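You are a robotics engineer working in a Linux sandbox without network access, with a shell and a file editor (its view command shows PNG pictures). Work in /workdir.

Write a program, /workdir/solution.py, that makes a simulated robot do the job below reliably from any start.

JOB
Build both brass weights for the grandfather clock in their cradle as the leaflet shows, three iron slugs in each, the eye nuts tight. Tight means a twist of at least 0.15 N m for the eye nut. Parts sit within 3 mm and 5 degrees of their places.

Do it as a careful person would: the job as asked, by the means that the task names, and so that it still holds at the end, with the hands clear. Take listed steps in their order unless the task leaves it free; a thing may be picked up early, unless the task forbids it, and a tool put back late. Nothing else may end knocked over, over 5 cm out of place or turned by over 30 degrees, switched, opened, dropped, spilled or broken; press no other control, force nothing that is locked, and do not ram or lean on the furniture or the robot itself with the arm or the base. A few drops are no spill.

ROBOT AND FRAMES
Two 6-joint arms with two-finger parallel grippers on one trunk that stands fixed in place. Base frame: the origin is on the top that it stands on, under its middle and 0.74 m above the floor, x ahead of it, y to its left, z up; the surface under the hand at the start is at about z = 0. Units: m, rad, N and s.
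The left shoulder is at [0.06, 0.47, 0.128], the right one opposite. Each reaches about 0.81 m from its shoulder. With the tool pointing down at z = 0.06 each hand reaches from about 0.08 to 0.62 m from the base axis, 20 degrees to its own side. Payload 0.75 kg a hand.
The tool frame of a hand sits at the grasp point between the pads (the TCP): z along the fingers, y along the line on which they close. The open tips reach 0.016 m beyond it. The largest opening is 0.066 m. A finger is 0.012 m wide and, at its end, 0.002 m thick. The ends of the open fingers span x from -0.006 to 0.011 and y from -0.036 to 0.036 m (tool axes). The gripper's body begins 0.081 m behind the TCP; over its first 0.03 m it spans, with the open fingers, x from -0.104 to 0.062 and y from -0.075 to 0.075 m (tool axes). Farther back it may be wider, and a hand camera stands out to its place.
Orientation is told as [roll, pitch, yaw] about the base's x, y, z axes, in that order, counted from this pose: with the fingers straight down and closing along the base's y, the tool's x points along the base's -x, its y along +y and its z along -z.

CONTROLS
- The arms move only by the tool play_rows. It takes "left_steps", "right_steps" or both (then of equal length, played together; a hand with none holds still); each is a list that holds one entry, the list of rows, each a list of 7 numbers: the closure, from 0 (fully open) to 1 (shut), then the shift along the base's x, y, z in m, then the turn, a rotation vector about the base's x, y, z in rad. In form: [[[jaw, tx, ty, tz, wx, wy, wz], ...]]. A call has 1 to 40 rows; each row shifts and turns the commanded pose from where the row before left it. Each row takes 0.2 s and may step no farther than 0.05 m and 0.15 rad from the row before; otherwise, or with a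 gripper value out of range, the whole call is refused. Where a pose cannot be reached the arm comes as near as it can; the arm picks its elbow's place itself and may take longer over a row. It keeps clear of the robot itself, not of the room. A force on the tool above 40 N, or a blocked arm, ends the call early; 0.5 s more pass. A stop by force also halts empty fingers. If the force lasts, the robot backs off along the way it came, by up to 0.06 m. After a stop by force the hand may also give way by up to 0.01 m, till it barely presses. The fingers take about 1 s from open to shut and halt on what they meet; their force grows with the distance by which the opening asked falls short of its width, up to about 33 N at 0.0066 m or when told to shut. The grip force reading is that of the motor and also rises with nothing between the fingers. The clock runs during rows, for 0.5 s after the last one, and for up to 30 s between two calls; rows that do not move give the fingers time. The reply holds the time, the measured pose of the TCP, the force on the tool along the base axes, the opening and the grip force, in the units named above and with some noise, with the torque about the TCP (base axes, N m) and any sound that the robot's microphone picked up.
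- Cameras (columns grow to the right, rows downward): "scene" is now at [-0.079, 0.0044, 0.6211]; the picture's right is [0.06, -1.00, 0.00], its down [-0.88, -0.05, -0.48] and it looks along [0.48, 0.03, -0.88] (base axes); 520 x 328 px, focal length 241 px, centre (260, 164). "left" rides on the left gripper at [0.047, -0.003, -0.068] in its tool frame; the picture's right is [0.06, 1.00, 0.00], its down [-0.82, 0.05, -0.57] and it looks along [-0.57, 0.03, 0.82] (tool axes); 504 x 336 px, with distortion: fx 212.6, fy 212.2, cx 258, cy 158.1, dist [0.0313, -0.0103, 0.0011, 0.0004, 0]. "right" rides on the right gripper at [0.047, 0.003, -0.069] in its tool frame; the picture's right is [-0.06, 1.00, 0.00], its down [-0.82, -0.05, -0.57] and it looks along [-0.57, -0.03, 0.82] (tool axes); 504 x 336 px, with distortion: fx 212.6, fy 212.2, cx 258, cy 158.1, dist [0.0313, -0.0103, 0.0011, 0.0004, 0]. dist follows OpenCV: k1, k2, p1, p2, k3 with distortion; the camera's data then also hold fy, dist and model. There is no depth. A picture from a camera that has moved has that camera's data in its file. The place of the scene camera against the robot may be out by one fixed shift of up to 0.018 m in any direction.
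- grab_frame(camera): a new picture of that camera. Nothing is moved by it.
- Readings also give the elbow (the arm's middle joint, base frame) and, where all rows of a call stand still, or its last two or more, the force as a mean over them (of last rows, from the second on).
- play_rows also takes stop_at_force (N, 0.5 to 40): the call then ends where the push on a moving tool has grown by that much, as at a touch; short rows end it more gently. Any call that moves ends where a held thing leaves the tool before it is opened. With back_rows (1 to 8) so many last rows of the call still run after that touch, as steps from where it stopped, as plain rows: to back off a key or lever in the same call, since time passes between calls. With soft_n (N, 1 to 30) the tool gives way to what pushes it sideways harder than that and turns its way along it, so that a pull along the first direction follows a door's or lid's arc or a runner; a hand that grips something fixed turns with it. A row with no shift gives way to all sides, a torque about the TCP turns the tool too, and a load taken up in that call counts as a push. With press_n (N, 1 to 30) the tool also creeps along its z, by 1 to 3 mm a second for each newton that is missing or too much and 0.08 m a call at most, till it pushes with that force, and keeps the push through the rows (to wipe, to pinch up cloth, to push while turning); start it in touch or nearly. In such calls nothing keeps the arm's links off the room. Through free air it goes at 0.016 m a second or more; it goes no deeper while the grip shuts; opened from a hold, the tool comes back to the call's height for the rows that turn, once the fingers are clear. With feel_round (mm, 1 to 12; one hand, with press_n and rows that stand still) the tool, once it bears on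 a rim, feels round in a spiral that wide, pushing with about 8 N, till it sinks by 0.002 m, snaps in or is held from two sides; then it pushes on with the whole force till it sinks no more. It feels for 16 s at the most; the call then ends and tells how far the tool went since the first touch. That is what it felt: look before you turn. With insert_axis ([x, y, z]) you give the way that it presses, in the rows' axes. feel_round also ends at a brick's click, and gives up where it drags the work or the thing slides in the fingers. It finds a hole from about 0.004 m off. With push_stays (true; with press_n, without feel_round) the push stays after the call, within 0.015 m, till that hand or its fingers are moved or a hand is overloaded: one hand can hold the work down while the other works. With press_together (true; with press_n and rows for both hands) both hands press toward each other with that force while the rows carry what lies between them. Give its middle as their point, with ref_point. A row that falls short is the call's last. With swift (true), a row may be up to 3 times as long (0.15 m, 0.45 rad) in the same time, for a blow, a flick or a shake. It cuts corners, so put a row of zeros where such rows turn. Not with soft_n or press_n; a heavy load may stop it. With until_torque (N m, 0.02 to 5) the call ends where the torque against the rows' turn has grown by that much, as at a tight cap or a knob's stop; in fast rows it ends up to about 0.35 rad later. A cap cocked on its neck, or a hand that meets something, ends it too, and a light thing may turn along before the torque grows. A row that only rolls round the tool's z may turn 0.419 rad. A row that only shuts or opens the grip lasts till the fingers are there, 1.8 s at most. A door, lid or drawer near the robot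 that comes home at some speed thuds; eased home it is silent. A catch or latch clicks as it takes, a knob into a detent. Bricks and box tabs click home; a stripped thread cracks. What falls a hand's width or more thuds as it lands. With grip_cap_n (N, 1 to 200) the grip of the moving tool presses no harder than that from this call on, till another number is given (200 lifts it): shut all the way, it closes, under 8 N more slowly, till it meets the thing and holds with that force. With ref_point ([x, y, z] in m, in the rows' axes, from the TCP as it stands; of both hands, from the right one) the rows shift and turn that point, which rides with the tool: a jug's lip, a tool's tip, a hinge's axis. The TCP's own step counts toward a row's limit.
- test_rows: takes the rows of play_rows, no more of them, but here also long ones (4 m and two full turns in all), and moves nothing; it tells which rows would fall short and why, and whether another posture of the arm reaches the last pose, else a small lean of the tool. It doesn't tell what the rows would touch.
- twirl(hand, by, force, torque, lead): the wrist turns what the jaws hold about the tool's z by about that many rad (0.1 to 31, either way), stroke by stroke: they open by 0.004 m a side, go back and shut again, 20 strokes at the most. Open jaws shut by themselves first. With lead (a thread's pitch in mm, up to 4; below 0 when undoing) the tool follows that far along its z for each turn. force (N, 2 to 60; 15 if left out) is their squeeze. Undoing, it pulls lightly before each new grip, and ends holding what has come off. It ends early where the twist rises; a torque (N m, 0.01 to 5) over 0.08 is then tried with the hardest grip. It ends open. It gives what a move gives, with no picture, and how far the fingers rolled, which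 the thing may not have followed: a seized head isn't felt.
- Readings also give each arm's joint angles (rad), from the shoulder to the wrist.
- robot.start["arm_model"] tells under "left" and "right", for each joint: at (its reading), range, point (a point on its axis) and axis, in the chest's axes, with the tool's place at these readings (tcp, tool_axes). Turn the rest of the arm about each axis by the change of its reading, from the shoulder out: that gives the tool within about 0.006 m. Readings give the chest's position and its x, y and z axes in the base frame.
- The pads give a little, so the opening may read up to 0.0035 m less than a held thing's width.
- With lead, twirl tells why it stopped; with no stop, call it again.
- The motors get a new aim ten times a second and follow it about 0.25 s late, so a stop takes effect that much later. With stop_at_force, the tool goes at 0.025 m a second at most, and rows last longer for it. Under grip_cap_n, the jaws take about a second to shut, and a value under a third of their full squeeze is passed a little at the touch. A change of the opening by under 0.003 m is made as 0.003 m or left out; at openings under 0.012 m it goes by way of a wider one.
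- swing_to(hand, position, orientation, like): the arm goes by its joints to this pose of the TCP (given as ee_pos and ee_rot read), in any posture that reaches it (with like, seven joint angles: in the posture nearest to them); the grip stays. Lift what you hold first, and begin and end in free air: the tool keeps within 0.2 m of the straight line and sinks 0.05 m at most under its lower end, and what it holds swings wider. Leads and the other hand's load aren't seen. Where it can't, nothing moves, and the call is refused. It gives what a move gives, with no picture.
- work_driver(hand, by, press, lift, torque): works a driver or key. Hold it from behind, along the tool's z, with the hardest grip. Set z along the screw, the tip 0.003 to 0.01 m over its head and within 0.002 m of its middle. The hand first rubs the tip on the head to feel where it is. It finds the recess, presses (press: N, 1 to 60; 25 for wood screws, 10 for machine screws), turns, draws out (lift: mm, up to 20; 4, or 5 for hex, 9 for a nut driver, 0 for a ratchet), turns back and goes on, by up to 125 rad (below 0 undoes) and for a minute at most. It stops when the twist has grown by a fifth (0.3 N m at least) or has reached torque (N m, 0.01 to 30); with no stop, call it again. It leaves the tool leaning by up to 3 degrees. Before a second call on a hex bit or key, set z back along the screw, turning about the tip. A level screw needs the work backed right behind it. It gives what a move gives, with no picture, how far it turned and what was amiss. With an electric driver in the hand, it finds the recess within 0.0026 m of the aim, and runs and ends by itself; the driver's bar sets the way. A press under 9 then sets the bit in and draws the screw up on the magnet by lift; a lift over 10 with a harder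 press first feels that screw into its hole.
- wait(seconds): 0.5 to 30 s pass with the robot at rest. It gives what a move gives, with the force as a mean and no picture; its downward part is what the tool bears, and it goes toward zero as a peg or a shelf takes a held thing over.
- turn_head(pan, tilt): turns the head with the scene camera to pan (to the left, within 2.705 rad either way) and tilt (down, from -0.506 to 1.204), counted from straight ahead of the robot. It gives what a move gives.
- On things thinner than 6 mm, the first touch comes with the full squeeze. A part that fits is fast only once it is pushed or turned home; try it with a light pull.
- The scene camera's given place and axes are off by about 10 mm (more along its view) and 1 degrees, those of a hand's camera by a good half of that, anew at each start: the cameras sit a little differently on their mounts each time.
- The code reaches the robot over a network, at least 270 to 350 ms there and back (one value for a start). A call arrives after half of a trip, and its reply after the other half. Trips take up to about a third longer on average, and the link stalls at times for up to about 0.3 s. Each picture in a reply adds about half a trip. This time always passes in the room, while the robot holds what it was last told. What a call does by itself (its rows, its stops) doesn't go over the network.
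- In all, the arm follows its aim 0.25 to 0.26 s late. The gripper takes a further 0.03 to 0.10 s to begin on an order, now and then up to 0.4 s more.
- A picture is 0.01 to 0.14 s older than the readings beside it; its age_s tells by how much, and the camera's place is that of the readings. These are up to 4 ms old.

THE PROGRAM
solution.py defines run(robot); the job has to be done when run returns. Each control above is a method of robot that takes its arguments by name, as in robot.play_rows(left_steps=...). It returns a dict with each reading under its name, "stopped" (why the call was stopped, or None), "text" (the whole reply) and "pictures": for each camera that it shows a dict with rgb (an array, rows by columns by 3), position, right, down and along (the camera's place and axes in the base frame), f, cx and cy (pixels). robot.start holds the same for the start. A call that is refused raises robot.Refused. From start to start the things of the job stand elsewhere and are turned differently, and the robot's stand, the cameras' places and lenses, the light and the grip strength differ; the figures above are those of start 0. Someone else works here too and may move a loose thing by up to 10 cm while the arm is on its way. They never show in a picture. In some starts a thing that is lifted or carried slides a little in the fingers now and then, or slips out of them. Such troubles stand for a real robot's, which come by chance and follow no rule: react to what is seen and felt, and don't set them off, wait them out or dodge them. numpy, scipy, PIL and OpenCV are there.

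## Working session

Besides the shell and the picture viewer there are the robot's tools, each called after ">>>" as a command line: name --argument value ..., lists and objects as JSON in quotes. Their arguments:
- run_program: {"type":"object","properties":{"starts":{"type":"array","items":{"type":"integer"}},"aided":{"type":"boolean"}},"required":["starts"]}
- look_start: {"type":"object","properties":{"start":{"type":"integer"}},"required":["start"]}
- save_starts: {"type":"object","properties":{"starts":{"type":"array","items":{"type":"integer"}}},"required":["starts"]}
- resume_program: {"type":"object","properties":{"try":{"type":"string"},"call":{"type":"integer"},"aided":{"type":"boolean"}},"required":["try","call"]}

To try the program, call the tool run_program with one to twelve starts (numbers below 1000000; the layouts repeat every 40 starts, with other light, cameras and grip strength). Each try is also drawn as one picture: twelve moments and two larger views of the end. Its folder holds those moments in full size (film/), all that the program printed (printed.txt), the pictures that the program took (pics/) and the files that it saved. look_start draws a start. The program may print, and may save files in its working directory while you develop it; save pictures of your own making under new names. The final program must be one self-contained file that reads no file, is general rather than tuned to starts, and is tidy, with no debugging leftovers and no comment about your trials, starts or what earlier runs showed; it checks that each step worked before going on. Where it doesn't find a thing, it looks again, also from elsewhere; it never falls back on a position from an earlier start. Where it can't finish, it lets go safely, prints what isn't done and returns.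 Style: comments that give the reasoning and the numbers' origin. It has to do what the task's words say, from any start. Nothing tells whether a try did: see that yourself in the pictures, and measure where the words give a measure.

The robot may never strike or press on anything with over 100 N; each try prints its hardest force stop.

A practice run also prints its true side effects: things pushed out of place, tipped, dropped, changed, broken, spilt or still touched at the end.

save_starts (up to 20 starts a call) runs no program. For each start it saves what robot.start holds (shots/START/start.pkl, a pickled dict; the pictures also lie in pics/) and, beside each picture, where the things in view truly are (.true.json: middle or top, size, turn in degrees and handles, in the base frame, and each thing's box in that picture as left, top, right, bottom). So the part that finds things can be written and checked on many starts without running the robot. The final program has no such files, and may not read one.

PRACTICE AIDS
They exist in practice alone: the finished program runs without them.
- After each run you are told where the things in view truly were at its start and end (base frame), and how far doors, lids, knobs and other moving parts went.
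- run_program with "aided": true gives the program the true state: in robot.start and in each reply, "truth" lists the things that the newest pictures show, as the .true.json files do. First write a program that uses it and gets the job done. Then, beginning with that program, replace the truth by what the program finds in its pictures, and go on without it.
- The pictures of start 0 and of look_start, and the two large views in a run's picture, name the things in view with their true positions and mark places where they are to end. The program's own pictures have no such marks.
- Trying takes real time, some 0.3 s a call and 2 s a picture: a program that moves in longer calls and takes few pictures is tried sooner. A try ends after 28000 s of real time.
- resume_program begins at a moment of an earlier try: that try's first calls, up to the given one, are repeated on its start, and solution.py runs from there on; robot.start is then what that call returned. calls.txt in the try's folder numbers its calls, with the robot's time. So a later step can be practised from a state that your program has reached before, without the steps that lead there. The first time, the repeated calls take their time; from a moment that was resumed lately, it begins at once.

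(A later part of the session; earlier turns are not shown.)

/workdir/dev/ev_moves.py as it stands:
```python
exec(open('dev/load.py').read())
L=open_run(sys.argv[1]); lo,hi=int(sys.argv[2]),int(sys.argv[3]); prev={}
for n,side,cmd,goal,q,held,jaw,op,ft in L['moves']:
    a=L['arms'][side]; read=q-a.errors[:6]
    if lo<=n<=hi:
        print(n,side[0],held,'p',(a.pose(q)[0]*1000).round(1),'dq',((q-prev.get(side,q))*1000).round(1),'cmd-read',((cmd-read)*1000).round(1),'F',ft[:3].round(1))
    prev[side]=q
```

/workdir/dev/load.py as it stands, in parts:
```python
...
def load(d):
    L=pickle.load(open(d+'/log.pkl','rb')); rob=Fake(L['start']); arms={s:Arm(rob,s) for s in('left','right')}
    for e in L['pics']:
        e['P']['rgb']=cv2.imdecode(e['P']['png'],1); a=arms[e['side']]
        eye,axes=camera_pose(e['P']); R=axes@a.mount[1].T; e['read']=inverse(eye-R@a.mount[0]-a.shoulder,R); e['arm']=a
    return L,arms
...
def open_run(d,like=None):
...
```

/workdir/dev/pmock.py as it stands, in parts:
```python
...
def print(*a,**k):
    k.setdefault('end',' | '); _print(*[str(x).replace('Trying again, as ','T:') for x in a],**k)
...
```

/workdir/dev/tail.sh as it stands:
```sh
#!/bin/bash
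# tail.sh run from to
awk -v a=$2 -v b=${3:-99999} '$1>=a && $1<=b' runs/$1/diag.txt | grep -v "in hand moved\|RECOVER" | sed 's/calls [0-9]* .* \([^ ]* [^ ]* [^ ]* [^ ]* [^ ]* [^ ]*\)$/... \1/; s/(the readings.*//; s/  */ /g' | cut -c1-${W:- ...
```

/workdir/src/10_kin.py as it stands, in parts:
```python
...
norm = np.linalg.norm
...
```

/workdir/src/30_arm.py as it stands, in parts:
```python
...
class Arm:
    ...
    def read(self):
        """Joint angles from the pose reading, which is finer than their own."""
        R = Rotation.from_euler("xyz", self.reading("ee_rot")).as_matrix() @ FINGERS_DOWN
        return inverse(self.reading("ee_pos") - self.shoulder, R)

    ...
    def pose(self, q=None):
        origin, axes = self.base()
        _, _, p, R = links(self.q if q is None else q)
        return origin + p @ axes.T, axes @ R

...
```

>>> run_program --starts '[47,48,82,53,57,76,73,51]' --aided true

```text
start 47: the program ran to its end; ended at 1799 s after 949 calls; force stops 4, the hardest at 40 N; side effects: none; picture: runs/032_start47/film.png
truly, at the start (base frame, m): weight spindle middle [0.487, 0.02, 0.087], turned 122.0 degrees; iron slug middle [0.239, -0.073, 0.021], turned 6.0 degrees; iron slug middle [0.166, 0.202, 0.021], turned 125.0 degrees; iron slug middle [0.23, -0.166, 0.021], turned -45.0 degrees; brass shell middle [0.518, -0.286, 0.069], turned 163.0 degrees; brass top middle [0.305, -0.265, 0.008], turned 101.0 degrees; weight spindle middle [0.488, -0.158, 0.087], turned 82.0 degrees; iron slug middle [0.378, 0.134, 0.021], turned -93.0 degrees; iron slug middle [0.25, 0.155, 0.021], turned -49.0 degrees; iron slug middle [0.27, 0.269, 0.021], turned 54.0 degrees; brass shell middle [0.403, -0.461,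 0.069], turned 52.0 degrees; brass top middle [0.12, -0.23, 0.008], turned 51.0 degrees; eye nut middle [0.086, -0.333, 0.006], turned 30.0 degrees; eye nut middle [0.31, -0.427, 0.006], turned -14.0 degrees; parts board middle [0.49, 0.16, 0.009], turned -90.0 degrees; leaflet middle [0.679, -0.12, 0.133], turned -90.0 degrees
truly, at the end (base frame, m): weight spindle middle [0.38, -0.06, 0.097], turned 86.0 degrees; brass shell middle [0.38, -0.18, 0.098], turned -171.0 degrees; brass top middle [0.38, -0.06, 0.168], turned 6.0 degrees; weight spindle middle [0.38, -0.18, 0.097], turned 176.0 degrees; brass shell middle [0.38, -0.06, 0.098], turned -56.0 degrees; brass top middle [0.38, -0.18, 0.168], turned 12.0 degrees; eye nut middle [0.38, -0.06, 0.197], turned 41.0 degrees; eye nut middle [0.38, -0.18, 0.197], turned 129.0 degrees
Trying again, as a nut is not where it was.
Trying again, as the right arm was stopped: stopped in row 3 (right hand): the force on the tool passed its limit at 40 N (the readings are from after the stop); the commanded pose is now the measured one.
Trying again, as the right arm was stopped: stopped in row 3 (right hand): the arm was blocked; the commanded pose is now the measured one.
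Trying again, as the right arm was stopped: stopped in row 3 (right hand): the force on the tool passed its limit at 40 N (the readings are from after the stop); the commanded pose is now the measured one.
Trying again, as the right arm was stopped: stopped in row 3 (right hand): the force on the tool passed its limit at 40 N (the readings are from after the stop); the commanded pose is now the measured one.
Trying again, as the right arm was stopped: stopped in row 3 (right hand): the arm was blocked; the commanded pose is now the measured one.
Trying again, as the right arm was stopped: stopped in row 3 (right hand): the force on the tool passed its limit at 40 N (the readings are from after the stop); the commanded pose is now the measured one.
Trying again, as the right arm was stopped: stopped in row 2 (right hand): the arm was blocked; the commanded pose is now the measured one.
Trying again, as a top is not where it was.
Nut 1 took 0.51 N m.
Nut 2 took 0.46 N m.
Weight 1: done.
Weight 2: done.
clock 1798.9 calls 949 cpu 79

start 48: the program ran to its end; ended at 1259 s after 749 calls; force stops 0; side effects: none; picture: runs/032_start48/film.png
truly, at the start (base frame, m): weight spindle middle [0.694, 0.172, 0.087], turned 23.0 degrees; iron slug middle [0.175, 0.327, 0.021], turned -16.0 degrees; iron slug middle [0.6, 0.39, 0.021], turned 79.0 degrees; iron slug middle [0.257, -0.143, 0.021], turned -43.0 degrees; brass shell middle [0.434, -0.168, 0.069], turned -117.0 degrees; brass top middle [0.267, -0.236, 0.008], turned -19.0 degrees; weight spindle middle [0.491, 0.421, 0.087], turned -61.0 degrees; iron slug middle [0.071, 0.113, 0.021], turned -10.0 degrees; iron slug middle [0.458, -0.042, 0.021], turned 9.0 degrees; iron slug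 middle [0.272, 0.028, 0.021], turned -51.0 degrees; brass shell middle [0.262, -0.346, 0.069], turned 59.0 degrees; brass top middle [0.384, -0.477, 0.008], turned -129.0 degrees; eye nut middle [0.523, -0.137, 0.006], turned 67.0 degrees; eye nut middle [0.168, -0.019, 0.006], turned -64.0 degrees; parts board middle [0.49, 0.26, 0.009], turned -90.0 degrees; leaflet middle [0.677, -0.099, 0.133], turned -90.0 degrees
truly, at the end (base frame, m): weight spindle middle [0.341, 0.238, 0.087], turned 128.0 degrees; iron slug middle [0.175, 0.327, 0.021], turned -16.0 degrees; iron slug middle [0.6, 0.39, 0.021], turned 79.0 degrees; iron slug middle [0.257, -0.143, 0.021], turned -43.0 degrees; brass shell middle [0.434, -0.168, 0.069], turned -117.0 degrees; brass top middle [0.267, -0.236, 0.008], turned -19.0 degrees; weight spindle middle [0.481, 0.309, 0.091], turned -102.0 degrees; iron slug middle [0.071, 0.113, 0.021], turned -10.0 degrees; iron slug middle [0.458, -0.042, 0.021], turned 9.0 degrees; iron slug middle [0.272, 0.028, 0.021], turned -51.0 degrees; brass shell middle [0.262, -0.346, 0.069], turned 59.0 degrees; brass top middle [0.384, -0.477, 0.008], turned -129.0 degrees; eye nut middle [0.523, -0.137, 0.006], turned 67.0 degrees; eye nut middle [0.168, -0.019, 0.006], turned -64.0 degrees; parts board middle [0.486, 0.262, 0.009], turned -88.0 degrees
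Trying again, as the spindle stuck 9 mm above its place.
Trying again, as the spindle stuck 8 mm above its place.
Trying again, as the spindle stuck 8 mm above its place.
Trying again, as the spindle stuck 8 mm above its place.
Trying again, as the spindle stuck 9 mm above its place.
Trying again, as the spindle stuck 6 mm above its place.
Trying again, as the spindle stuck 5 mm above its place.
Trying again, as the spindle stuck 7 mm above its place.
Trying again, as the spindle stuck 5 mm above its place.
Trying again, as the spindle stuck 7 mm above its place.
Giving up, as the spindle stuck 7 mm above its place.
Weight 1: not done: spindle, slug, slug, slug, shell, top, nut.
Weight 2: not done: slug, slug, slug, shell, top, nut.
clock 1258.6 calls 749 cpu 67

start 82: the program ran to its end; ended at 1919 s after 1022 calls; force stops 0; side effects: none; picture: runs/032_start82/film.png
truly, at the start (base frame, m): weight spindle middle [0.205, 0.447, 0.076], turned 15.0 degrees; iron slug middle [0.156, 0.353, 0.021], turned 10.0 degrees; iron slug middle [0.422, -0.01, 0.021], turned -50.0 degrees; iron slug middle [0.442, 0.121, 0.021], turned 158.0 degrees; brass shell middle [0.085, -0.1, 0.069], turned -135.0 degrees; brass top middle [0.279, -0.18, 0.008], turned -84.0 degrees; weight spindle middle [0.111, 0.151, 0.087], turned -107.0 degrees; iron slug middle [0.337, 0.478, 0.021], turned -159.0 degrees; iron slug middle [0.215, 0.116, 0.021], turned -141.0 degrees; iron slug middle [0.258, 0.374, 0.021], turned 172.0 degrees; brass shell middle [0.416, -0.142, 0.069], turned -22.0 degrees; brass top middle [0.223, -0.28, 0.008], turned -102.0 degrees; eye nut middle [0.201, -0.354, 0.006], turned -176.0 degrees; eye nut middle [0.199, -0.001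, 0.006], turned 7.0 degrees; parts board middle [0.44, 0.31, 0.009], turned -90.0 degrees
truly, at the end (base frame, m): weight spindle middle [0.33, -0.03, 0.097], turned 86.0 degrees; brass shell middle [0.33, 0.089, 0.098], turned -95.0 degrees; brass top middle [0.33, -0.03, 0.168], turned 152.0 degrees; weight spindle middle [0.33, 0.09, 0.097], turned -4.0 degrees; brass shell middle [0.33, -0.03, 0.098], turned -29.0 degrees; brass top middle [0.33, 0.089, 0.168], turned 8.0 degrees; eye nut middle [0.33, -0.03, 0.197], turned 23.0 degrees; eye nut middle [0.33, 0.09, 0.197], turned 74.0 degrees; parts board middle [0.44, 0.31, 0.009], turned -90.0 degrees
Trying again, as the right arm was stopped: stopped in row 4 (right hand): the held thing left the tool; the commanded pose is now the measured one.
Trying again, as a nut is not where it was.
Trying again, as the right arm was stopped: stopped in row 1 (right hand): the held thing left the tool; the commanded pose is now the measured one.
Nut 1 took 0.54 N m.
Nut 2 took 0.38 N m.
Weight 1: done.
Weight 2: done.
clock 1919.3 calls 1022 cpu 82

start 53: the program ran to its end; ended at 742 s after 389 calls; force stops 5, the hardest at 46 N; side effects: cw slug10 is still touched; cw slug10 does not stay where it was left; picture: runs/032_start53/film.png
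truly, at the start (base frame, m): weight spindle middle [0.312, 0.073, 0.087], turned 103.0 degrees; iron slug middle [0.099, 0.331, 0.021], turned 42.0 degrees; iron slug middle [0.211, 0.081, 0.021], turned 30.0 degrees; iron slug middle [0.177, -0.043, 0.021], turned -173.0 degrees; brass shell middle [0.381, -0.021, 0.069], turned 143.0 degrees; brass top middle [0.209, -0.32, 0.008], turned -150.0 degrees; weight spindle middle [0.137, 0.172, 0.087], turned 176.0 degrees; iron slug middle [0.274, 0.221, 0.021], turned -110.0 degrees; iron slug middle [0.494, 0.211, 0.021], turned 132.0 degrees; iron slug middle [0.394, 0.345, 0.021], turned 83.0 degrees; brass shell middle [0.358, -0.367, 0.069], turned 27.0 degrees; brass top middle [0.237, -0.448, 0.008], turned 126.0 degrees; eye nut middle [0.373, -0.284, 0.006], turned 158.0 degrees; eye nut middle [0.115, -0.35, 0.006], turned 19.0 degrees; parts board middle [0.39, 0.16, 0.009], turned -90.0 degrees; leaflet middle [0.561, -0.107, 0.133], turned -90.0 degrees
truly, at the end (base frame, m): weight spindle middle [0.28, -0.18, 0.097], turned 0.0 degrees; iron slug middle [0.099, 0.331, 0.021], turned 42.0 degrees; iron slug middle [0.28, -0.181, 0.054], turned -29.0 degrees; iron slug middle [0.28, -0.061, 0.054], turned 153.0 degrees; brass shell middle [0.381, -0.021, 0.069], turned 143.0 degrees; brass top middle [0.209, -0.32, 0.008], turned -150.0 degrees; weight spindle middle [0.28, -0.06, 0.097], turned 90.0 degrees; iron slug middle [0.291, 0.165, 0.083], turned -106.0 degrees; iron slug middle [0.494, 0.211, 0.021], turned 132.0 degrees; iron slug middle [0.28, -0.06, 0.096], turned -69.0 degrees; brass shell middle [0.358, -0.367, 0.069], turned 27.0 degrees; brass top middle [0.237, -0.448, 0.008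], turned 126.0 degrees; eye nut middle [0.373, -0.284, 0.006], turned 158.0 degrees; eye nut middle [0.117, -0.293, 0.006], turned 24.0 degrees; parts board middle [0.39, 0.16, 0.009], turned -90.0 degrees; leaflet middle [0.561, -0.107, 0.133], turned -90.0 degrees
Trying again, as the slug stuck 5 mm above its place.
Trying again, as the right arm was stopped: stopped in row 3 (right hand): the force on the tool passed its limit at 40 N (the readings are from after the stop); the commanded pose is now the measured one.
Trying again, as the right arm was stopped: stopped in row 3 (right hand): the arm was blocked; the commanded pose is now the measured one.
Trying again, as the right arm was stopped: stopped in row 3 (right hand): the force on the tool passed its limit at 40 N (the readings are from after the stop); the commanded pose is now the measured one.
Trying again, as the right arm was stopped: stopped in row 3 (right hand): the force on the tool passed its limit at 40 N (the readings are from after the stop); the commanded pose is now the measured one.
Trying again, as the right arm was stopped: stopped in row 2 (right hand): the force on the tool passed its limit at 40 N (the readings are from after the stop); the commanded pose is now the measured one.
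Trying again, as the right arm was stopped: stopped in row 5 (right hand): the force on the tool passed its limit at 46 N (the readings are from after the stop); the commanded pose is now the measured one.
Giving up, as the right arm was stopped: stopped in row 5 (right hand): the force on the tool passed its limit at 46 N (the readings are from after the stop); the commanded pose is now the measured one.
The left arm stays where it is, as a pose is out of the right arm's reach.
The right arm stays where it is, as a pose is out of the right arm's reach.
Weight 1: not done: slug, slug, shell, top, nut.
Weight 2: not done: slug, shell, top, nut.
clock 741.6 calls 389 cpu 47

start 57: the program ran to its end; ended at 1780 s after 919 calls; force stops 0; side effects: none; picture: runs/032_start57/film.png
truly, at the start (base frame, m): weight spindle middle [0.137, 0.169, 0.087], turned -70.0 degrees; iron slug middle [0.322, -0.048, 0.021], turned -2.0 degrees; iron slug middle [0.08, 0.262, 0.021], turned -43.0 degrees; iron slug middle [0.099, 0.02, 0.021], turned -101.0 degrees; brass shell middle [0.015, -0.113, 0.069], turned -98.0 degrees; brass top middle [0.218, -0.576, 0.008], turned 72.0 degrees; weight spindle middle [0.376, 0.029, 0.087], turned 70.0 degrees; iron slug middle [0.305, 0.295, 0.021], turned 10.0 degrees; iron slug middle [0.12, -0.06, 0.021], turned 110.0 degrees; iron slug middle [0.235, 0.122, 0.021], turned -25.0 degrees; brass shell middle [0.284, -0.342, 0.069], turned 70.0 degrees; brass top middle [0.448, -0.406, 0.008], turned 76.0 degrees; eye nut middle [0.072, -0.2, 0.006], turned 4.0 degrees; eye nut middle [0.301, -0.159, 0.006], turned 35.0 degrees; parts board middle [0.34, 0.16, 0.009], turned -90.0 degrees; leaflet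 middle [0.529, -0.12, 0.133], turned -90.0 degrees
truly, at the end (base frame, m): brass shell middle [0.23, -0.06, 0.098], turned -44.0 degrees; brass top middle [0.23, -0.18, 0.168], turned 158.0 degrees; weight spindle middle [0.23, -0.18, 0.097], turned -4.0 degrees; brass shell middle [0.23, -0.179, 0.098], turned 96.0 degrees; brass top middle [0.23, -0.06, 0.168], turned 122.0 degrees; eye nut middle [0.23, -0.06, 0.197], turned 62.0 degrees; eye nut middle [0.23, -0.18, 0.197], turned -159.0 degrees; parts board middle [0.34, 0.16, 0.009], turned -90.0 degrees
Trying again, as a spindle is not where it was.
Trying again, as a top is not where it was.
Nut 1 took 0.36 N m.
Nut 2 took 0.36 N m.
Weight 1: done.
Weight 2: done.
clock 1779.9 calls 919 cpu 95

start 76: the program ran to its end; ended at 1481 s after 773 calls; force stops 0; side effects: none; picture: runs/032_start76/film.png
truly, at the start (base frame, m): weight spindle middle [0.373, 0.32, 0.087], turned -56.0 degrees; iron slug middle [0.257, 0.297, 0.021], turned 23.0 degrees; iron slug middle [0.162, 0.125, 0.021], turned -59.0 degrees; iron slug middle [0.188, 0.032, 0.021], turned 27.0 degrees; brass shell middle [0.556, -0.403, 0.069], turned -99.0 degrees; brass top middle [0.402, -0.388, 0.008], turned -129.0 degrees; weight spindle middle [0.495, -0.142, 0.087], turned 136.0 degrees; iron slug middle [0.355, 0.082, 0.021], turned -18.0 degrees; iron slug middle [0.385, 0.212, 0.021], turned 118.0 degrees; iron slug middle [0.293, 0.001, 0.021], turned 4.0 degrees; brass shell middle [0.178, -0.122, 0.069], turned -163.0 degrees; brass top middle [0.234, -0.51, 0.008], turned 109.0 degrees; eye nut middle [0.44, -0.236, 0.006], turned 9.0 degrees; eye nut middle [0.52, -0.304,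 0.006], turned -163.0 degrees; parts board middle [0.49, 0.16, 0.009], turned -90.0 degrees; leaflet middle [0.662, -0.074, 0.133], turned -89.0 degrees
truly, at the end (base frame, m): weight spindle middle [0.38, -0.06, 0.097], turned 0.0 degrees; brass shell middle [0.381, -0.18, 0.098], turned -66.0 degrees; brass top middle [0.38, -0.18, 0.169], turned -92.0 degrees; weight spindle middle [0.38, -0.18, 0.097], turned 92.0 degrees; brass shell middle [0.381, -0.06, 0.098], turned -97.0 degrees; brass top middle [0.381, -0.06, 0.169], turned -80.0 degrees; eye nut middle [0.485, -0.295, 0.006], turned 16.0 degrees; eye nut middle [0.243, -0.11, 0.006], turned -150.0 degrees
Trying again, as the fingers met something on their way to a nut.
Trying again, as the fingers met something on their way to a nut.
Trying again, as the fingers met something on their way to a nut.
Trying again, as the fingers met something on their way to a nut.
Trying again, as a nut is not where it was.
Trying again, as a nut is not where it was.
Giving up, as a nut is not where it was.
Weight 1: not done: nut.
Weight 2: not done: nut.
clock 1480.8 calls 773 cpu 85

start 73: the program ran to its end; ended at 1889 s after 1016 calls; force stops 0; side effects: none; picture: runs/032_start73/film.png
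truly, at the start (base frame, m): weight spindle middle [0.512, 0.039, 0.087], turned 59.0 degrees; iron slug middle [0.308, 0.434, 0.021], turned -20.0 degrees; iron slug middle [0.189, 0.337, 0.021], turned -75.0 degrees; iron slug middle [0.226, 0.152, 0.021], turned 53.0 degrees; brass shell middle [0.174, -0.208, 0.069], turned -161.0 degrees; brass top middle [0.304, 0.034, 0.008], turned 171.0 degrees; weight spindle middle [0.5, 0.451, 0.087], turned -121.0 degrees; iron slug middle [0.326, 0.301, 0.021], turned 18.0 degrees; iron slug middle [0.381, 0.169, 0.021], turned 61.0 degrees; iron slug middle [0.469, -0.091, 0.021], turned 44.0 degrees; brass shell middle [0.186, -0.361, 0.069], turned 76.0 degrees; brass top middle [0.334, -0.279, 0.008], turned -89.0 degrees; eye nut middle [0.466, -0.308, 0.006], turned 43.0 degrees; eye nut middle [0.2, -0.123, 0.006], turned -44.0 degrees; parts board middle [0.49, 0.26, 0.009], turned -90.0 degrees; leaflet middle [0.681, -0.031, 0.133], turned -91.0 degrees
truly, at the end (base frame, m): weight spindle middle [0.38, -0.08, 0.097], turned -3.0 degrees; brass shell middle [0.38, -0.08, 0.098], turned -179.0 degrees; brass top middle [0.379, -0.08, 0.168], turned -147.0 degrees; weight spindle middle [0.38, 0.04, 0.097], turned 86.0 degrees; brass shell middle [0.38, 0.04, 0.098], turned 143.0 degrees; brass top middle [0.38, 0.04, 0.168], turned -90.0 degrees; eye nut middle [0.38, -0.08, 0.197], turned 178.0 degrees; eye nut middle [0.38, 0.04, 0.197], turned -64.0 degrees
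Trying again, as the right arm was stopped: stopped in row 4 (right hand): the held thing left the tool; the commanded pose is now the measured one.
Trying again, as the spindle stuck 15 mm above its place.
Trying again, as a slug is not where it was.
Trying again, as the right arm was stopped: stopped in row 13 (right hand): the held thing left the tool; the commanded pose is now the measured one.
Trying again, as the nut stuck 3 mm above its place.
Nut 1 took 0.33 N m.
Trying again, as a nut is not where it was.
Nut 2 took 0.49 N m.
Weight 1: done.
Weight 2: done.
clock 1888.8 calls 1016 cpu 86

start 51: the program ran to its end; ended at 1841 s after 958 calls; force stops 0; side effects: none; picture: runs/032_start51/film.png
truly, at the start (base frame, m): weight spindle middle [0.375, 0.445, 0.087], turned 51.0 degrees; iron slug middle [0.132, 0.122, 0.021], turned -3.0 degrees; iron slug middle [0.274, 0.156, 0.021], turned -64.0 degrees; iron slug middle [0.236, 0.264, 0.021], turned -66.0 degrees; brass shell middle [0.21, -0.358, 0.069], turned -58.0 degrees; brass top middle [0.133, -0.235, 0.008], turned -130.0 degrees; weight spindle middle [0.25, 0.45, 0.087], turned -156.0 degrees; iron slug middle [0.551, 0.275, 0.021], turned -46.0 degrees; iron slug middle [0.427, 0.097, 0.021], turned 14.0 degrees; iron slug middle [0.245, 0.013, 0.021], turned -50.0 degrees; brass shell middle [0.328, -0.214, 0.069], turned 50.0 degrees; brass top middle [0.383, -0.43, 0.008], turned -90.0 degrees; eye nut middle [0.449, -0.164, 0.006], turned 131.0 degrees; eye nut middle [0.045, -0.238, 0.006], turned -143.0 degrees; parts board middle [0.44, 0.26, 0.009], turned -90.0 degrees
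truly, at the end (base frame, m): brass shell middle [0.33, 0.04, 0.098], turned 22.0 degrees; brass top middle [0.331, 0.04, 0.168], turned 107.0 degrees; weight spindle middle [0.33, -0.08, 0.097], turned -94.0 degrees; brass shell middle [0.33, -0.08, 0.098], turned -72.0 degrees; brass top middle [0.33, -0.08, 0.168], turned 86.0 degrees; eye nut middle [0.33, -0.08, 0.197], turned 171.0 degrees; eye nut middle [0.33, 0.04, 0.197], turned 68.0 degrees; parts board middle [0.44, 0.26, 0.009], turned -90.0 degrees
Nut 1 took 0.32 N m.
Trying again, as a nut is not where it was.
Nut 2 took 0.42 N m.
Weight 1: done.
Weight 2: done.
clock 1840.9 calls 958 cpu 78
```

```bash
cd /workdir; W=235 dev/tail.sh 032_start48 0 260 | cut -c1-235
```

```text
54 118 SURVEY 15 missing [] cradle [478.0, 249.0, 0.0] cpu 29
54 118 errs [('shell', [-0.8, 1.0, -0.0]), ('spindle', [-3.2, 2.9, 0.5]), ('top', [0.2, -0.1, -0.5]), ('shell', [-0.1, -0.2, -0.0]), ('top', [-0.3, -0.1, -0.5]), ('spindle', [-3.8, 1.8, 0.5]), ('spindle', [-273.3, -213.7, -69.4]), ('nu
54 118 CHECKPOINT [0, 0]
54 118 RELAY nut[497.5, -126.5, 11.3] 
54 118 DRAG nut[497.5, -126.5, 11.3] 
54 118 RELAY spindle[407.5, -126.9, 32.8]
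54 118 PICK left spindle[487.2, 422.8, 0.0] 
56 150 locate spindle [486.9, 423.5, 0.0] sup 148 0.82 pics [24] err [-4.1, 2.5, 0.5] tilt 0.0/0 yaw -3.0/-61.0
67 170 lower left give 1.52 left -0.3 err [-0.9, 1.1, -0.3] ... 67.1:0.2,-2.0/1 46.2:-0.5,-1.4/1 25.8:-1.2,-0.3/0 4.9:-0.5,-0.4/-1 0.8:-1.0,0.5/-2 -0.3:-0.9,1.1/-2
69 174 PUT_ON left 1
69 174 FIND_BOSS left 1
75 187 measure spindle [476.1, 305.9, 164.1] share 0.91 pics [26, 27, 28] err [-5.2, -0.3, 0.6] tilt 0.2/0 yaw -29.8/-94.0
75 187 boss err [-5.2, -0.3, 0.6] tilt 0.2/0 yaw -4.8/-94.0
82 210 measure spindle [476.3, 307.9, 111.0] share 0.90 pics [29, 30, 31] err [-4.9, 3.0, 2.4] tilt 3.5/1 yaw 0.2/-89.0
95 229 lower left give 1.65 left 9.4 err [-0.9, 3.1, 9.6] ... 9.9:-0.3,-1.2/1 9.8:0.7,-0.4/3 9.7:0.9,0.2/6 9.6:1.0,0.4/8 9.6:1.3,0.7/11 9.4:1.6,1.6/13
112 251 lower left give 1.64 left 9.2 err [-1.9, 0.6, 9.4] ... 9.6:-0.4,0.6/5 9.5:0.9,0.2/7 9.4:1.6,0.4/9 9.4:1.0,0.6/12 9.2:0.8,0.7/14 9.2:0.8,0.6/17
127 270 lower left give 1.66 left 9.1 err [-0.5, 1.4, 9.3] ... 9.4:1.3,0.6/0 9.3:1.8,0.5/3 9.2:1.8,0.6/5 9.2:1.5,0.7/8 9.1:1.4,0.7/10 9.1:1.5,0.7/13
140 287 lower left give 1.65 left 9.0 err [-0.8, 0.4, 9.1] ... 9.4:-0.4,0.7/4 9.2:-0.4,0.5/6 9.1:-0.7,0.1/9 9.1:0.1,0.3/11 8.9:0.4,0.5/14 9.0:1.2,0.1/16
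155 306 lower left give 1.67 left 9.0 err [-0.5, 1.0, 9.0] ... 9.3:0.5,0.2/0 9.3:0.5,0.5/3 9.1:1.5,0.7/5 9.0:1.5,0.7/7 9.0:1.5,0.7/10 9.0:1.7,0.6/12
155 306 TROUBLE the spindle stuck 9 mm above its place
156 308 CHECKPOINT [0, 0]
156 308 PUT_ON left 1
156 308 FIND_BOSS left 1
162 319 measure spindle [477.9, 305.6, 168.7] share 0.92 pics [32, 33, 34] err [-4.8, 1.0, 0.2] tilt 0.6/0 yaw -20.3/-112.0
162 319 boss err [-4.8, 1.0, 0.2] tilt 0.6/0 yaw 65.7/-112.0
170 346 measure spindle [478.4, 311.5, 113.5] share 0.93 pics [35, 36, 37] err [-1.9, 4.3, 2.0] tilt 1.4/1 yaw -89.6/93.0
183 366 lower left give 1.68 left 9.1 err [-0.3, -1.0, 9.0] ... 9.1:0.3,0.8/3 9.1:0.0,0.4/5 9.1:0.3,-0.1/8 9.1:0.3,-0.3/10 9.0:0.7,-0.4/12 9.1:1.2,-0.8/15
196 383 lower left give 1.68 left 8.9 err [-1.6, 0.4, 9.2] ... 9.1:0.9,0.7/3 9.1:1.4,0.5/5 9.0:1.7,0.1/7 9.0:1.8,0.1/10 9.0:1.4,0.1/12 8.9:1.2,-0.3/15
212 403 lower left give 1.67 left 8.7 err [-1.2, -0.2, 8.8] ... 9.3:0.0,0.9/3 9.0:1.2,0.6/5 9.0:1.4,0.5/8 8.9:1.6,0.1/10 8.8:1.7,-0.3/12 8.7:1.5,-0.3/15
229 425 lower left give 1.69 left 8.6 err [-0.7, 0.7, 8.7] ... 8.8:-0.3,-1.3/2 8.8:-0.1,-1.3/5 8.9:1.1,-1.4/7 8.8:1.3,-1.4/10 8.5:1.9,-1.0/12 8.6:1.0,-1.1/15
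245 446 lower left give 1.66 left 8.4 err [-0.9, -0.8, 8.3] ... 9.0:-0.4,-1.0/6 8.5:0.4,-1.2/8 8.4:-0.2,-0.9/10 8.3:0.1,-1.0/13 8.2:0.1,-1.0/15 8.4:-0.1,-1.6/18
245 446 TROUBLE the spindle stuck 8 mm above its place
247 449 CHECKPOINT [0, 0]
247 449 PUT_ON left 1
247 449 FIND_BOSS left 1
255 462 measure spindle [479.8, 305.4, 168.9] share 0.93 pics [38, 39, 40, 41] err [-3.0, 2.9, -0.7] tilt 1.5/2 yaw -59.8/126.0
255 462 boss err [-3.0, 2.9, -0.7] tilt 1.5/2 yaw -53.8/126.0
```

```bash
cd /workdir && grep -n "STOP" runs/032_start47/diag.txt | cut -c1-60; grep -B12 -m1 "STOP" runs/032_start53/diag.txt | cut -c1-200; W=120 dev/tail.sh 032_start53 300 400 | grep -v CHECK | tail -32
```

```text
83:347 694 STOP stopped in row 3 (right hand): the force on 
86:350 698 STOP stopped in row 3 (right hand): the arm was b
112:435 849 STOP stopped in row 3 (right hand): the force on
115:438 853 STOP stopped in row 3 (right hand): the force on
118:441 858 STOP stopped in row 3 (right hand): the arm was 
121:445 863 STOP stopped in row 3 (right hand): the force on
124:449 868 STOP stopped in row 2 (right hand): the arm was 
223:796 1514 STOP stopped in row 9 (right hand): the torque 
263:944 1789 STOP stopped in row 5 (right hand): the torque 
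330 656    measure slug [274.5, -64.8, 210.8] share 0.91 pics [68, 69] err [-2.3, -3.1, 0.8] tilt 1.1/1 yaw -100.3/-67.0
330 656    in hand moved [0.6, -0.1, -4.3] [-0.3  1.4 -0.2] refs [[-0.0, 0.6, 0.3], [0.3, 0.9, -0.3]]
353 687    lower left give 2.71 left 1.7 err [0.4, 0.5, 1.5] calls 18 114.4:0.0,0.7/-1 113.4:0.3,0.1/1 109.0:0.4,0.6/-1 107.4:0.7,0.9/-0 103.6:0.4,0.2/-1 81.2:0.6,0.2/-4 59.5:-0.1,-1.5/-6 40.8:-0.1,-1
353 687    release slug finger tilt 44 open 0.0475 q [-1.31  0.47  1.53  0.73  0.61 -1.11]
358 692    in_place slug [278.2, -63.8, 74.6] sup 42 0.82 pics [70, 71] err [-1.5, -3.7, -0.4] tilt 0.6/0 yaw -100.2/-69.0
358 692 CHECKPOINT [2, 3]
358 692 RELAY nut[359.1, -308.3, 11.3] 
358 692 DRAG nut[359.1, -308.3, 11.3] 
358 692 PICK right slug[275.1, 217.1, 0.0] 
361 701    locate slug [274.5, 218.5, 0.0] sup 81 0.93 pics [72] err [0.5, -2.5, -0.0] tilt 0.0/0 yaw 65.3/-110.0
363 704    locate slug [275.0, 218.2, 0.0] sup 9 0.20 pics [73] err [1.0, -2.8, -0.0] tilt 0.0/0 yaw 65.3/-110.0
368 711    lower right give 4.05 left 0.4 err [1.9, -0.5, 0.4] calls 4 20.6:-0.1,1.6/3 1.1:0.9,-1.2/-1 1.3:1.6,-0.7/1 0.4:1.9,-0.5/1
371 716 STOP stopped in row 3 (right hand): the force on the tool passed its limit at 40 N (the readings are from after the stop); the commanded pose is now the me
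313 614 RELAY nut[359.1, -308.3, 11.3] 
313 614 DRAG nut[359.1, -308.3, 11.3] 
313 614 PICK left slug[396.4, 340.6, 0.0] 
316 623 locate slug [397.2, 340.6, 0.0] sup 44 0.71 pics [66] err [3.2, -4.4, -0.0] tilt 0.0/0 yaw 49.3/83.0
318 632 locate slug [394.2, 345.0, 0.0] sup 43 0.67 pics [67] err [0.2, 0.0, -0.0] tilt 0.0/0 yaw 49.3/83.0
324 641 lower left give 1.14 left -0.6 err [-0.6, 1.2, -0.6] calls 4 19.5:1.4,0.3/4 4.1:2.1,0.2/3 0.7:0.0,1.2/2 -0.6:-0.
326 644 PUT_ON left 1
330 656 measure slug [274.5, -64.8, 210.8] share 0.91 pics [68, 69] err [-2.3, -3.1, 0.8] tilt 1.1/1 yaw -100.3/-67.0
353 687 lower left give 2.71 left 1.7 err [0.4, 0.5, 1.5] ... 2.7:-0.2,-0.1/-1 2.2:0.0,-0.5/1 2.1:0.1,-0.8/4 2.1:0.3,-0.
353 687 release slug finger tilt 44 open 0.0475 q [-1.31 0.47 1.53 0.73 0.61 -1.11]
358 692 in_place slug [278.2, -63.8, 74.6] sup 42 0.82 pics [70, 71] err [-1.5, -3.7, -0.4] tilt 0.6/0 yaw -100.2/-69.0
358 692 RELAY nut[359.1, -308.3, 11.3] 
358 692 DRAG nut[359.1, -308.3, 11.3] 
358 692 PICK right slug[275.1, 217.1, 0.0] 
361 701 locate slug [274.5, 218.5, 0.0] sup 81 0.93 pics [72] err [0.5, -2.5, -0.0] tilt 0.0/0 yaw 65.3/-110.0
363 704 locate slug [275.0, 218.2, 0.0] sup 9 0.20 pics [73] err [1.0, -2.8, -0.0] tilt 0.0/0 yaw 65.3/-110.0
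368 711 lower right give 4.05 left 0.4 err [1.9, -0.5, 0.4] calls 4 20.6:-0.1,1.6/3 1.1:0.9,-1.2/-1 1.3:1.6,-0.7/1 0.4:1
371 716 STOP stopped in row 3 (right hand): the force on the tool passed its limit at 40 N 
372 717 TROUBLE the right arm was stopped: stopped in row 3 (right hand): the force on the tool passed its limit at 40 N
374 721 STOP stopped in row 3 (right hand): the arm was blocked; the commanded pose is now the measured one
375 722 TROUBLE the right arm was stopped: stopped in row 3 (right hand): the arm was blocked; the commanded pose is now
377 725 STOP stopped in row 3 (right hand): the force on the tool passed its limit at 40 N 
378 726 TROUBLE the right arm was stopped: stopped in row 3 (right hand): the force on the tool passed its limit at 40 N
380 728 STOP stopped in row 3 (right hand): the force on the tool passed its limit at 40 N 
381 729 TROUBLE the right arm was stopped: stopped in row 3 (right hand): the force on the tool passed its limit at 40 N
384 734 STOP stopped in row 2 (right hand): the force on the tool passed its limit at 40 N 
385 735 TROUBLE the right arm was stopped: stopped in row 2 (right hand): the force on the tool passed its limit at 40 N
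387 738 PUT_ON right 0
388 740 STOP stopped in row 5 (right hand): the force on the tool passed its limit at 46 N 
389 741 TROUBLE the right arm was stopped: stopped in row 5 (right hand): the force on the tool passed its limit at 46 N
389 741 TROUBLE a pose is out of the right arm's reach
389 741 TROUBLE a pose is out of the right arm's reach
```

```bash
cd /workdir && python dev/ev_moves.py 032_start53 367 380 | cut -c1-200; python dev/ev_moves.py 032_start47 343 353 | cut -c1-200;  python dev/ev_moves.py 032_start47 432 454 | cut -c1-200 | sed -n '1,5p;14,20p'; cat > /tmp/t.py <<'EOF'
exec(open('dev/load.py').read())
for d in sorted(glob.glob('runs/03[2]_*')+glob.glob('runs/029_*')):
    L=open_run(d); out=[]; prev={}
    M=L['moves']
    for i,(n,side,cmd,goal,q,held,jaw,op,ft) in enumerate(M):
        if held=='slug' and not prev.get(side):
            a=L['arms'][side]; p=a.pose(q)[0]; pg=a.pose(goal)[0]
            out.append((round(norm((p-a.shoulder)[:2]),2),round(q[1],2),round(q[2],2),round(q[4],2),int((p[2]-pg[2])*1e3),int(norm(ft[:3]))))
        prev[side]=held=='slug'
    print(d[5:],*['r%.2f q%.2f,%.2f,%.2f dz%d F%d |'%o for o in out if o[0]>0.5])
EOF
python /tmp/t.py
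```

```text
367 r None p [275.9 215.5  30.2] dq [-0.3  0.4  1.2  4.2 -6.8 -0.4] cmd-read [ -3.2  -7.5  -4.8  15.1 -11.6 -16.6] F [-1.  -1.2  1.5]
368 r None p [276.2 215.7  29.3] dq [-0.1  2.6 -2.1 -0.8 -0.9  1.2] cmd-read [ -0.1  -7.3  -1.9  16.4 -15.5 -18.3] F [0.4 0.1 2.6]
369 r None p [274.5 216.4  28.8] dq [  3.8  -1.5   7.9   4.6 -13.7   0.7] cmd-read [ -3.9  -5.8  -9.8  11.7  -1.8 -19. ] F [-2.5 -6.6  3.5]
370 r slug p [273.9 213.7  35.8] dq [ -0.8  -2.9 -44.1 -83.6  86.2  87.6] cmd-read [  -2.9 -118.8  -20.3   16.4  -15.8  -11.7] F [  6.9  17.3 -19.3]
372 r slug p [271.9 211.5  29.5] dq [-1.1  4.3  6.2 13.2  8.8 -8.7] cmd-read [ 0.8 -3.8  3.7 -1.1 -2.6  6.1] F [-1.1 -2.7  5. ]
373 r slug p [269.8 207.   35.2] dq [  2.2  -6.8 -30.8 -65.3  79.1  74.7] cmd-read [  -2.  -112.   -33.9   11.7   -8.5   -4.2] F [  7.2  18.  -17.2]
375 r slug p [267.3 206.6  30.2] dq [ -0.6   9.6  -6.3  16.6  13.1 -18.2] cmd-read [ 0.4 -8.5 -7.9 -0.1 -3.9  4.1] F [-2.7 -7.7  3.1]
376 r slug p [266.3 204.6  42.3] dq [  0.8  -4.2 -48.6 -43.5  81.   51.3] cmd-read [  -0.6 -109.   -25.4    2.9   -4.4    7.7] F [  6.9  17.4 -15.9]
378 r slug p [264.9 201.1  30.7] dq [-0.7 16.2 -5.7 -4.7 21.7  8. ] cmd-read [  0.3 -14.6  -4.6   0.7  -6.1   3.5] F [-2.2 -7.1  2.2]
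379 r slug p [265.1 199.3  50.6] dq [ -0.1  -4.7 -71.2 -40.5 100.4  49.7] cmd-read [   0.2 -101.3  -15.3   10.3  -16.2    0.2] F [  4.6  14.  -13.4]
343 r None p [168.  196.9  32.9] dq [  0.2   1.9   5.   10.3  -3.7 -11.1] cmd-read [ -6.8  -8.3   0.3  19.   -2.5 -21.8] F [0.7 1.9 2.8]
344 r None p [168.3 196.6  28.6] dq [ -1.5   7.7   0.3  12.4  -0.2 -15.6] cmd-read [ -7.  -11.4  -0.3  12.8  -4.7 -13.5] F [-0.1  0.2  2.3]
345 r None p [169.7 196.4  27.3] dq [-2.1  2.2  0.4  3.8 -1.9 -6.3] cmd-read [ -4.9 -13.6  -0.8   9.   -2.8  -7.3] F [-0.5 -0.4  1.6]
346 r slug p [170.3 192.7  35. ] dq [   0.6  -12.9  -31.6 -141.8   55.8  166.4] cmd-read [  -6.1 -122.9  -16.6   37.5   -3.3  -31.2] F [  6.6  20.2 -21.1]
348 r slug p [167.9 190.5  27.7] dq [ -0.4   8.2   6.4  15.2   6.5 -33.7] cmd-read [ 0.4 -7.6 -3.5 11.8 -2.1 -5.4] F [-0.7 -2.5  2.9]
349 r slug p [168.9 187.4  38. ] dq [ -1.  -13.2 -32.6 -99.8  60.6 116.3] cmd-read [   0.5 -110.7  -20.    19.2   -4.1   -6. ] F [  4.4  15.3 -18.2]
351 r slug p [165.7 183.5  28.5] dq [ 0.5  8.5 10.1  8.3  9.4 -9.7] cmd-read [ -0.3 -10.2  -5.8   5.8  -1.1   0.9] F [-1.9 -3.1  3.3]
352 r slug p [165.5 181.9  67.9] dq [ -0.3 -61.7 -22.  -68.6  63.4  86.1] cmd-read [ -0.2 -58.4 -35.9   5.2  -0.4   8.3] F [ 0.4  2.5 -9.9]
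353 r slug p [380.2 -66.6 238.6] dq [  -88.7  -422.1   203.2 -1558.6   646.2  2451.4] cmd-read [  7.4 -44.7 -12.1 -24.5   3.6   2. ] F [ 4.5 10.6 -3.4]
432 r None p [379.6 127.7  27.3] dq [ 0.   8.4 -0.1 -4.9 -0.4  6.9] cmd-read [ -0.7 -10.4  -9.  -12.3  -7.6  18.5] F [-0.5 -2.9  1.2]
433 r None p [379.9 128.3  27.6] dq [  1.7  -0.7   5.  -18.9 -10.9  24.7] cmd-read [ -2.4  -9.7 -14.    6.6   3.3  -6.3] F [0.1 1.6 3.5]
434 r slug p [378.5 125.2  37.4] dq [ -1.4  -6.6 -44.1  51.2  94.7 -59.2] cmd-read [  -1.5 -115.8  -33.2   -0.2   -3.3   -4.4] F [  8.9  19.8 -18.4]
436 r slug p [376.9 122.8  27.9] dq [ 1.4 13.1 -2.3 -0.1 14.   4.4] cmd-read [ -0.9 -13.1  -1.4   0.6  -6.2  -3.1] F [-0.6 -0.5  3.3]
437 r slug p [376.3 119.2  40.4] dq [ -1.   -7.7 -45.7  25.5  94.2 -32. ] cmd-read [   0.4 -106.6  -23.9    1.4  -12.4   -7.2] F [  8.1  15.1 -15.3]
450 r slug p [361.8  96.6  33.2] dq [ 0.7 23.  10.6  0.3 12.2  2.5] cmd-read [  0.2 -23.6  -4.5  -3.8  -8.8   0.5] F [2.4 3.4 3.1]
451 r slug p [362.5  96.7  73.7] dq [ -0.1 -20.3 -97.7   5.3 119.6 -14.5] cmd-read [ -0.5 -70.5  -8.8   1.5 -16.   -7.4] F [ 0.7  0.5 -9.8]
453 r slug p [ 379.7 -185.6  236.3] dq [ -687.8  -508.7   467.3   833.1   691.3 -2147. ] cmd-read [ -6.6  -9.7 -11.5  17.6   8.   -7.4] F [ 0.1  1.  -2. ]
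454 l None p [406.1 -60.8 226.5] dq [-760.  1313.1 -927.9 -931.7 -734.6 1234.5] cmd-read [ -9.3 -11.5 -18.2  -7.2  -1.8  -2.2] F [-8.1  7.8 -2.9]
029_start81 r0.57 q0.71,1.26,1.19 dz2 F9 | r0.52 q0.72,1.33,1.44 dz0 F10 | r0.58 q0.47,1.60,0.52 dz3 F9 |
029_start83 r0.52 q0.37,1.70,0.63 dz4 F10 |
029_start87 r0.65 q0.70,1.19,0.63 dz3 F9 | r0.68 q0.84,1.02,0.62 dz-30 F26 |
029_start90 r0.67 q0.77,1.15,0.64 dz2 F10 |
032_start47 r0.65 q0.70,1.19,0.61 dz3 F9 | r0.67 q0.84,1.12,0.58 dz-35 F29 | r0.68 q0.84,1.03,0.61 dz-32 F28 |
032_start48
032_start51 r0.52 q0.72,1.25,1.43 dz2 F9 | r0.53 q0.39,1.68,0.66 dz1 F9 | r0.52 q0.54,1.50,1.08 dz1 F10 |
032_start53 r0.57 q0.59,1.50,0.88 dz0 F10 | r0.72 q0.99,0.85,0.53 dz-34 F26 |
032_start57
032_start73 r0.56 q0.58,1.26,1.05 dz0 F1 | r0.55 q0.63,1.20,1.15 dz2 F10 |
032_start76 r0.52 q0.35,1.80,0.76 dz2 F10 | r0.52 q0.70,1.28,1.37 dz3 F10 | r0.62 q0.66,1.19,0.73 dz5 F10 | r0.60 q0.59,1.33,0.67 dz5 F9 |
032_start82 r0.58 q0.68,1.17,1.06 dz3 F9 | r0.52 q0.40,1.67,0.74 dz0 F9 |
```

```bash
cd /workdir && n=$(grep -m1 "CHECKPOINT \[6, 6\]" runs/032_start76/diag.txt | cut -d' ' -f1); grep -n "nut" runs/032_start76/diag.txt | head -8 | cut -c1-150; W=200 dev/tail.sh 032_start76 $n | grep -v CHECK | head -50
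```

```text
2:54 115    errs [('shell', [-0.0, 4.0, -0.0]), ('shell', [-2.7, 1.0, 0.0]), ('spindle', [-2.2, 4.5, 0.5]), ('top', [0.2, 2.3, -0.5]), ('top', [0.6, 0
4:54 115 RELAY nut[524.6, -321.5, 11.3] 
5:54 115 DRAG nut[524.6, -321.5, 11.3] 
6:56 139    locate nut [526.3, -319.6, 11.3] sup 32 0.86 pics [24] err [0.1, 3.8, 0.6] tilt 103.0/103 yaw -72.5/-163.0
10:81 183 RELAY nut[433.6, -211.6, 11.3] 
11:81 183 DRAG nut[433.6, -211.6, 11.3] 
12:83 194    locate nut [435.1, -212.9, 11.3] sup 22 0.74 pics [28] err [-2.8, 2.9, 0.6] tilt 103.0/103 yaw 96.0/9.0
163:645 1201 RELAY nut[503.2, -375.0, 11.3]
645 1201 in_place top [377.3, -57.3, 162.4] sup 56 0.64 pics [116, 117] err [-3.6, 2.7, 0.9] tilt 0.4/0 yaw 170.4/-80.0
645 1201 RELAY nut[503.2, -375.0, 11.3]
645 1201 PICK right nut[503.2, -375.0, 11.3] 
648 1211 locate nut [502.8, -374.9, 11.3] sup 31 0.85 pics [118] err [-0.9, 3.5, 0.6] tilt 103.0/103 yaw -88.0/-180.0
650 1218 locate nut [502.2, -374.2, 11.3] sup 39 0.89 pics [119] err [-0.3, 4.2, 0.6] tilt 103.0/103 yaw -91.3/-180.0
656 1226 lower right give 1.55 left -0.2 err [-0.6, -0.8, -0.2] calls 4 15.3:0.4,0.3/2 4.6:0.4,0.2/1 2.0:-0.1,-0.3/1 -0.2:-0.6,-0.8/2
658 1229 SET_ASIDE right
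665 1245 lower right give 1.24 left 1.5 err [-0.7, -0.7, 1.5] calls 6 20.3:-0.2,0.4/1 5.3:0.1,0.4/1 1.9:-0.6,-0.7/0 1.5:-0.6,-0.8/2 1.5:-0.6,-0.7/4
665 1245 release nut finger tilt 86 open 0.0199 q [ 1.2 0.45 1.71 -0.26 1.19 -0.78]
668 1251 PICK right nut[252.8, -125.2, 11.3] 
670 1253 locate nut [250.7, -126.3, 11.3] sup 36 0.88 pics [120] err [-1.8, 1.7, 0.6] tilt 103.0/103 yaw -62.3/-150.0
672 1261 locate nut [251.6, -128.2, 11.3] sup 30 0.49 pics [121] err [-0.9, -0.2, 0.6] tilt 103.0/103 yaw -62.3/-150.0
684 1277 lower right give 1.36 left 3.4 err [0.4, 0.2, 3.4] ... 3.3:0.7,0.0/2 3.3:0.8,0.1/5 3.3:0.8,0.2/7 3.4:0.7,0.2/10 3.4:0.6,0.2/13 3.4:0.6,0.2/15
684 1277 TROUBLE the fingers met something on their way to a nut
686 1280 SEARCH
692 1293 PICK right nut[251.3, -126.5, 11.3] 
694 1296 locate nut [249.8, -127.0, 11.3] sup 31 0.84 pics [125] err [-2.3, 1.3, 0.6] tilt 103.0/103 yaw -63.4/-150.0
696 1305 locate nut [251.8, -128.2, 11.3] sup 41 0.88 pics [126] err [-1.8, -0.8, 0.6] tilt 103.0/103 yaw -58.5/-150.0
706 1319 lower right give 1.34 left 3.4 err [-0.5, 0.3, 3.4] ... 4.6:-0.2,0.5/2 3.4:-0.4,0.4/4 3.4:-0.4,0.4/6 3.4:-0.4,0.4/9 3.4:-0.4,0.4/11 3.4:-0.3,0.4/14
706 1319 TROUBLE the fingers met something on their way to a nut
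707 1320 SEARCH
713 1337 PICK right nut[479.1, -271.3, 11.3] 
716 1353 locate nut [478.6, -269.1, 11.3] sup 27 0.78 pics [130] err [-2.2, 5.9, 0.6] tilt 103.0/103 yaw 101.9/16.0
718 1356 locate nut [479.1, -269.0, 11.3] sup 37 0.73 pics [131] err [-1.7, 6.0, 0.6] tilt 103.0/103 yaw 102.0/16.0
729 1371 lower right give 1.68 left 3.5 err [0.4, -0.0, 3.6] ... 3.7:0.2,-0.6/2 3.6:0.4,-0.5/5 3.5:0.6,-0.3/7 3.6:0.7,-0.1/10 3.5:0.9,-0.2/12 3.5:0.9,-0.2/15
729 1371 TROUBLE the fingers met something on their way to a nut
731 1373 SEARCH
737 1386 PICK right nut[478.4, -271.2, 11.3] 
739 1397 locate nut [476.7, -269.5, 11.3] sup 19 0.78 pics [135] err [-2.4, 6.0, 0.6] tilt 103.0/103 yaw 106.9/16.0
741 1400 locate nut [478.5, -269.2, 11.3] sup 47 0.87 pics [136] err [-1.2, 6.2, 0.6] tilt 103.0/103 yaw 104.8/16.0
751 1413 lower right give 1.68 left 3.4 err [0.1, 0.7, 3.4] ... 3.8:-0.3,0.6/3 3.6:-0.3,0.6/5 3.6:-0.1,0.6/7 3.5:-0.0,0.5/10 3.5:0.1,0.5/12 3.4:0.2,0.5/15
751 1413 TROUBLE the fingers met something on their way to a nut
752 1414 SEARCH
758 1432 PICK right nut[250.9, -126.7, 11.3] 
760 1440 locate nut [251.4, -128.9, 11.3] sup 6 0.15 pics [140] err [1.0, 0.1, 0.6] tilt 103.0/103 yaw -68.6/-150.0
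760 1440 TROUBLE a nut is not where it was
761 1442 SEARCH
767 1456 PICK right nut[250.9, -126.4, 11.3] 
769 1464 locate nut [250.5, -126.1, 11.3] sup 34 0.86 pics [144] err [-2.1, 1.9, 0.6] tilt 103.0/103 yaw -61.9/-150.0
771 1473 locate nut [250.3, -127.0, 11.3] sup -1 -0.02 pics [145] err [-0.4, 1.9, 0.6] tilt 103.0/103 yaw -67.7/-150.0
771 1473 TROUBLE a nut is not where it was
```

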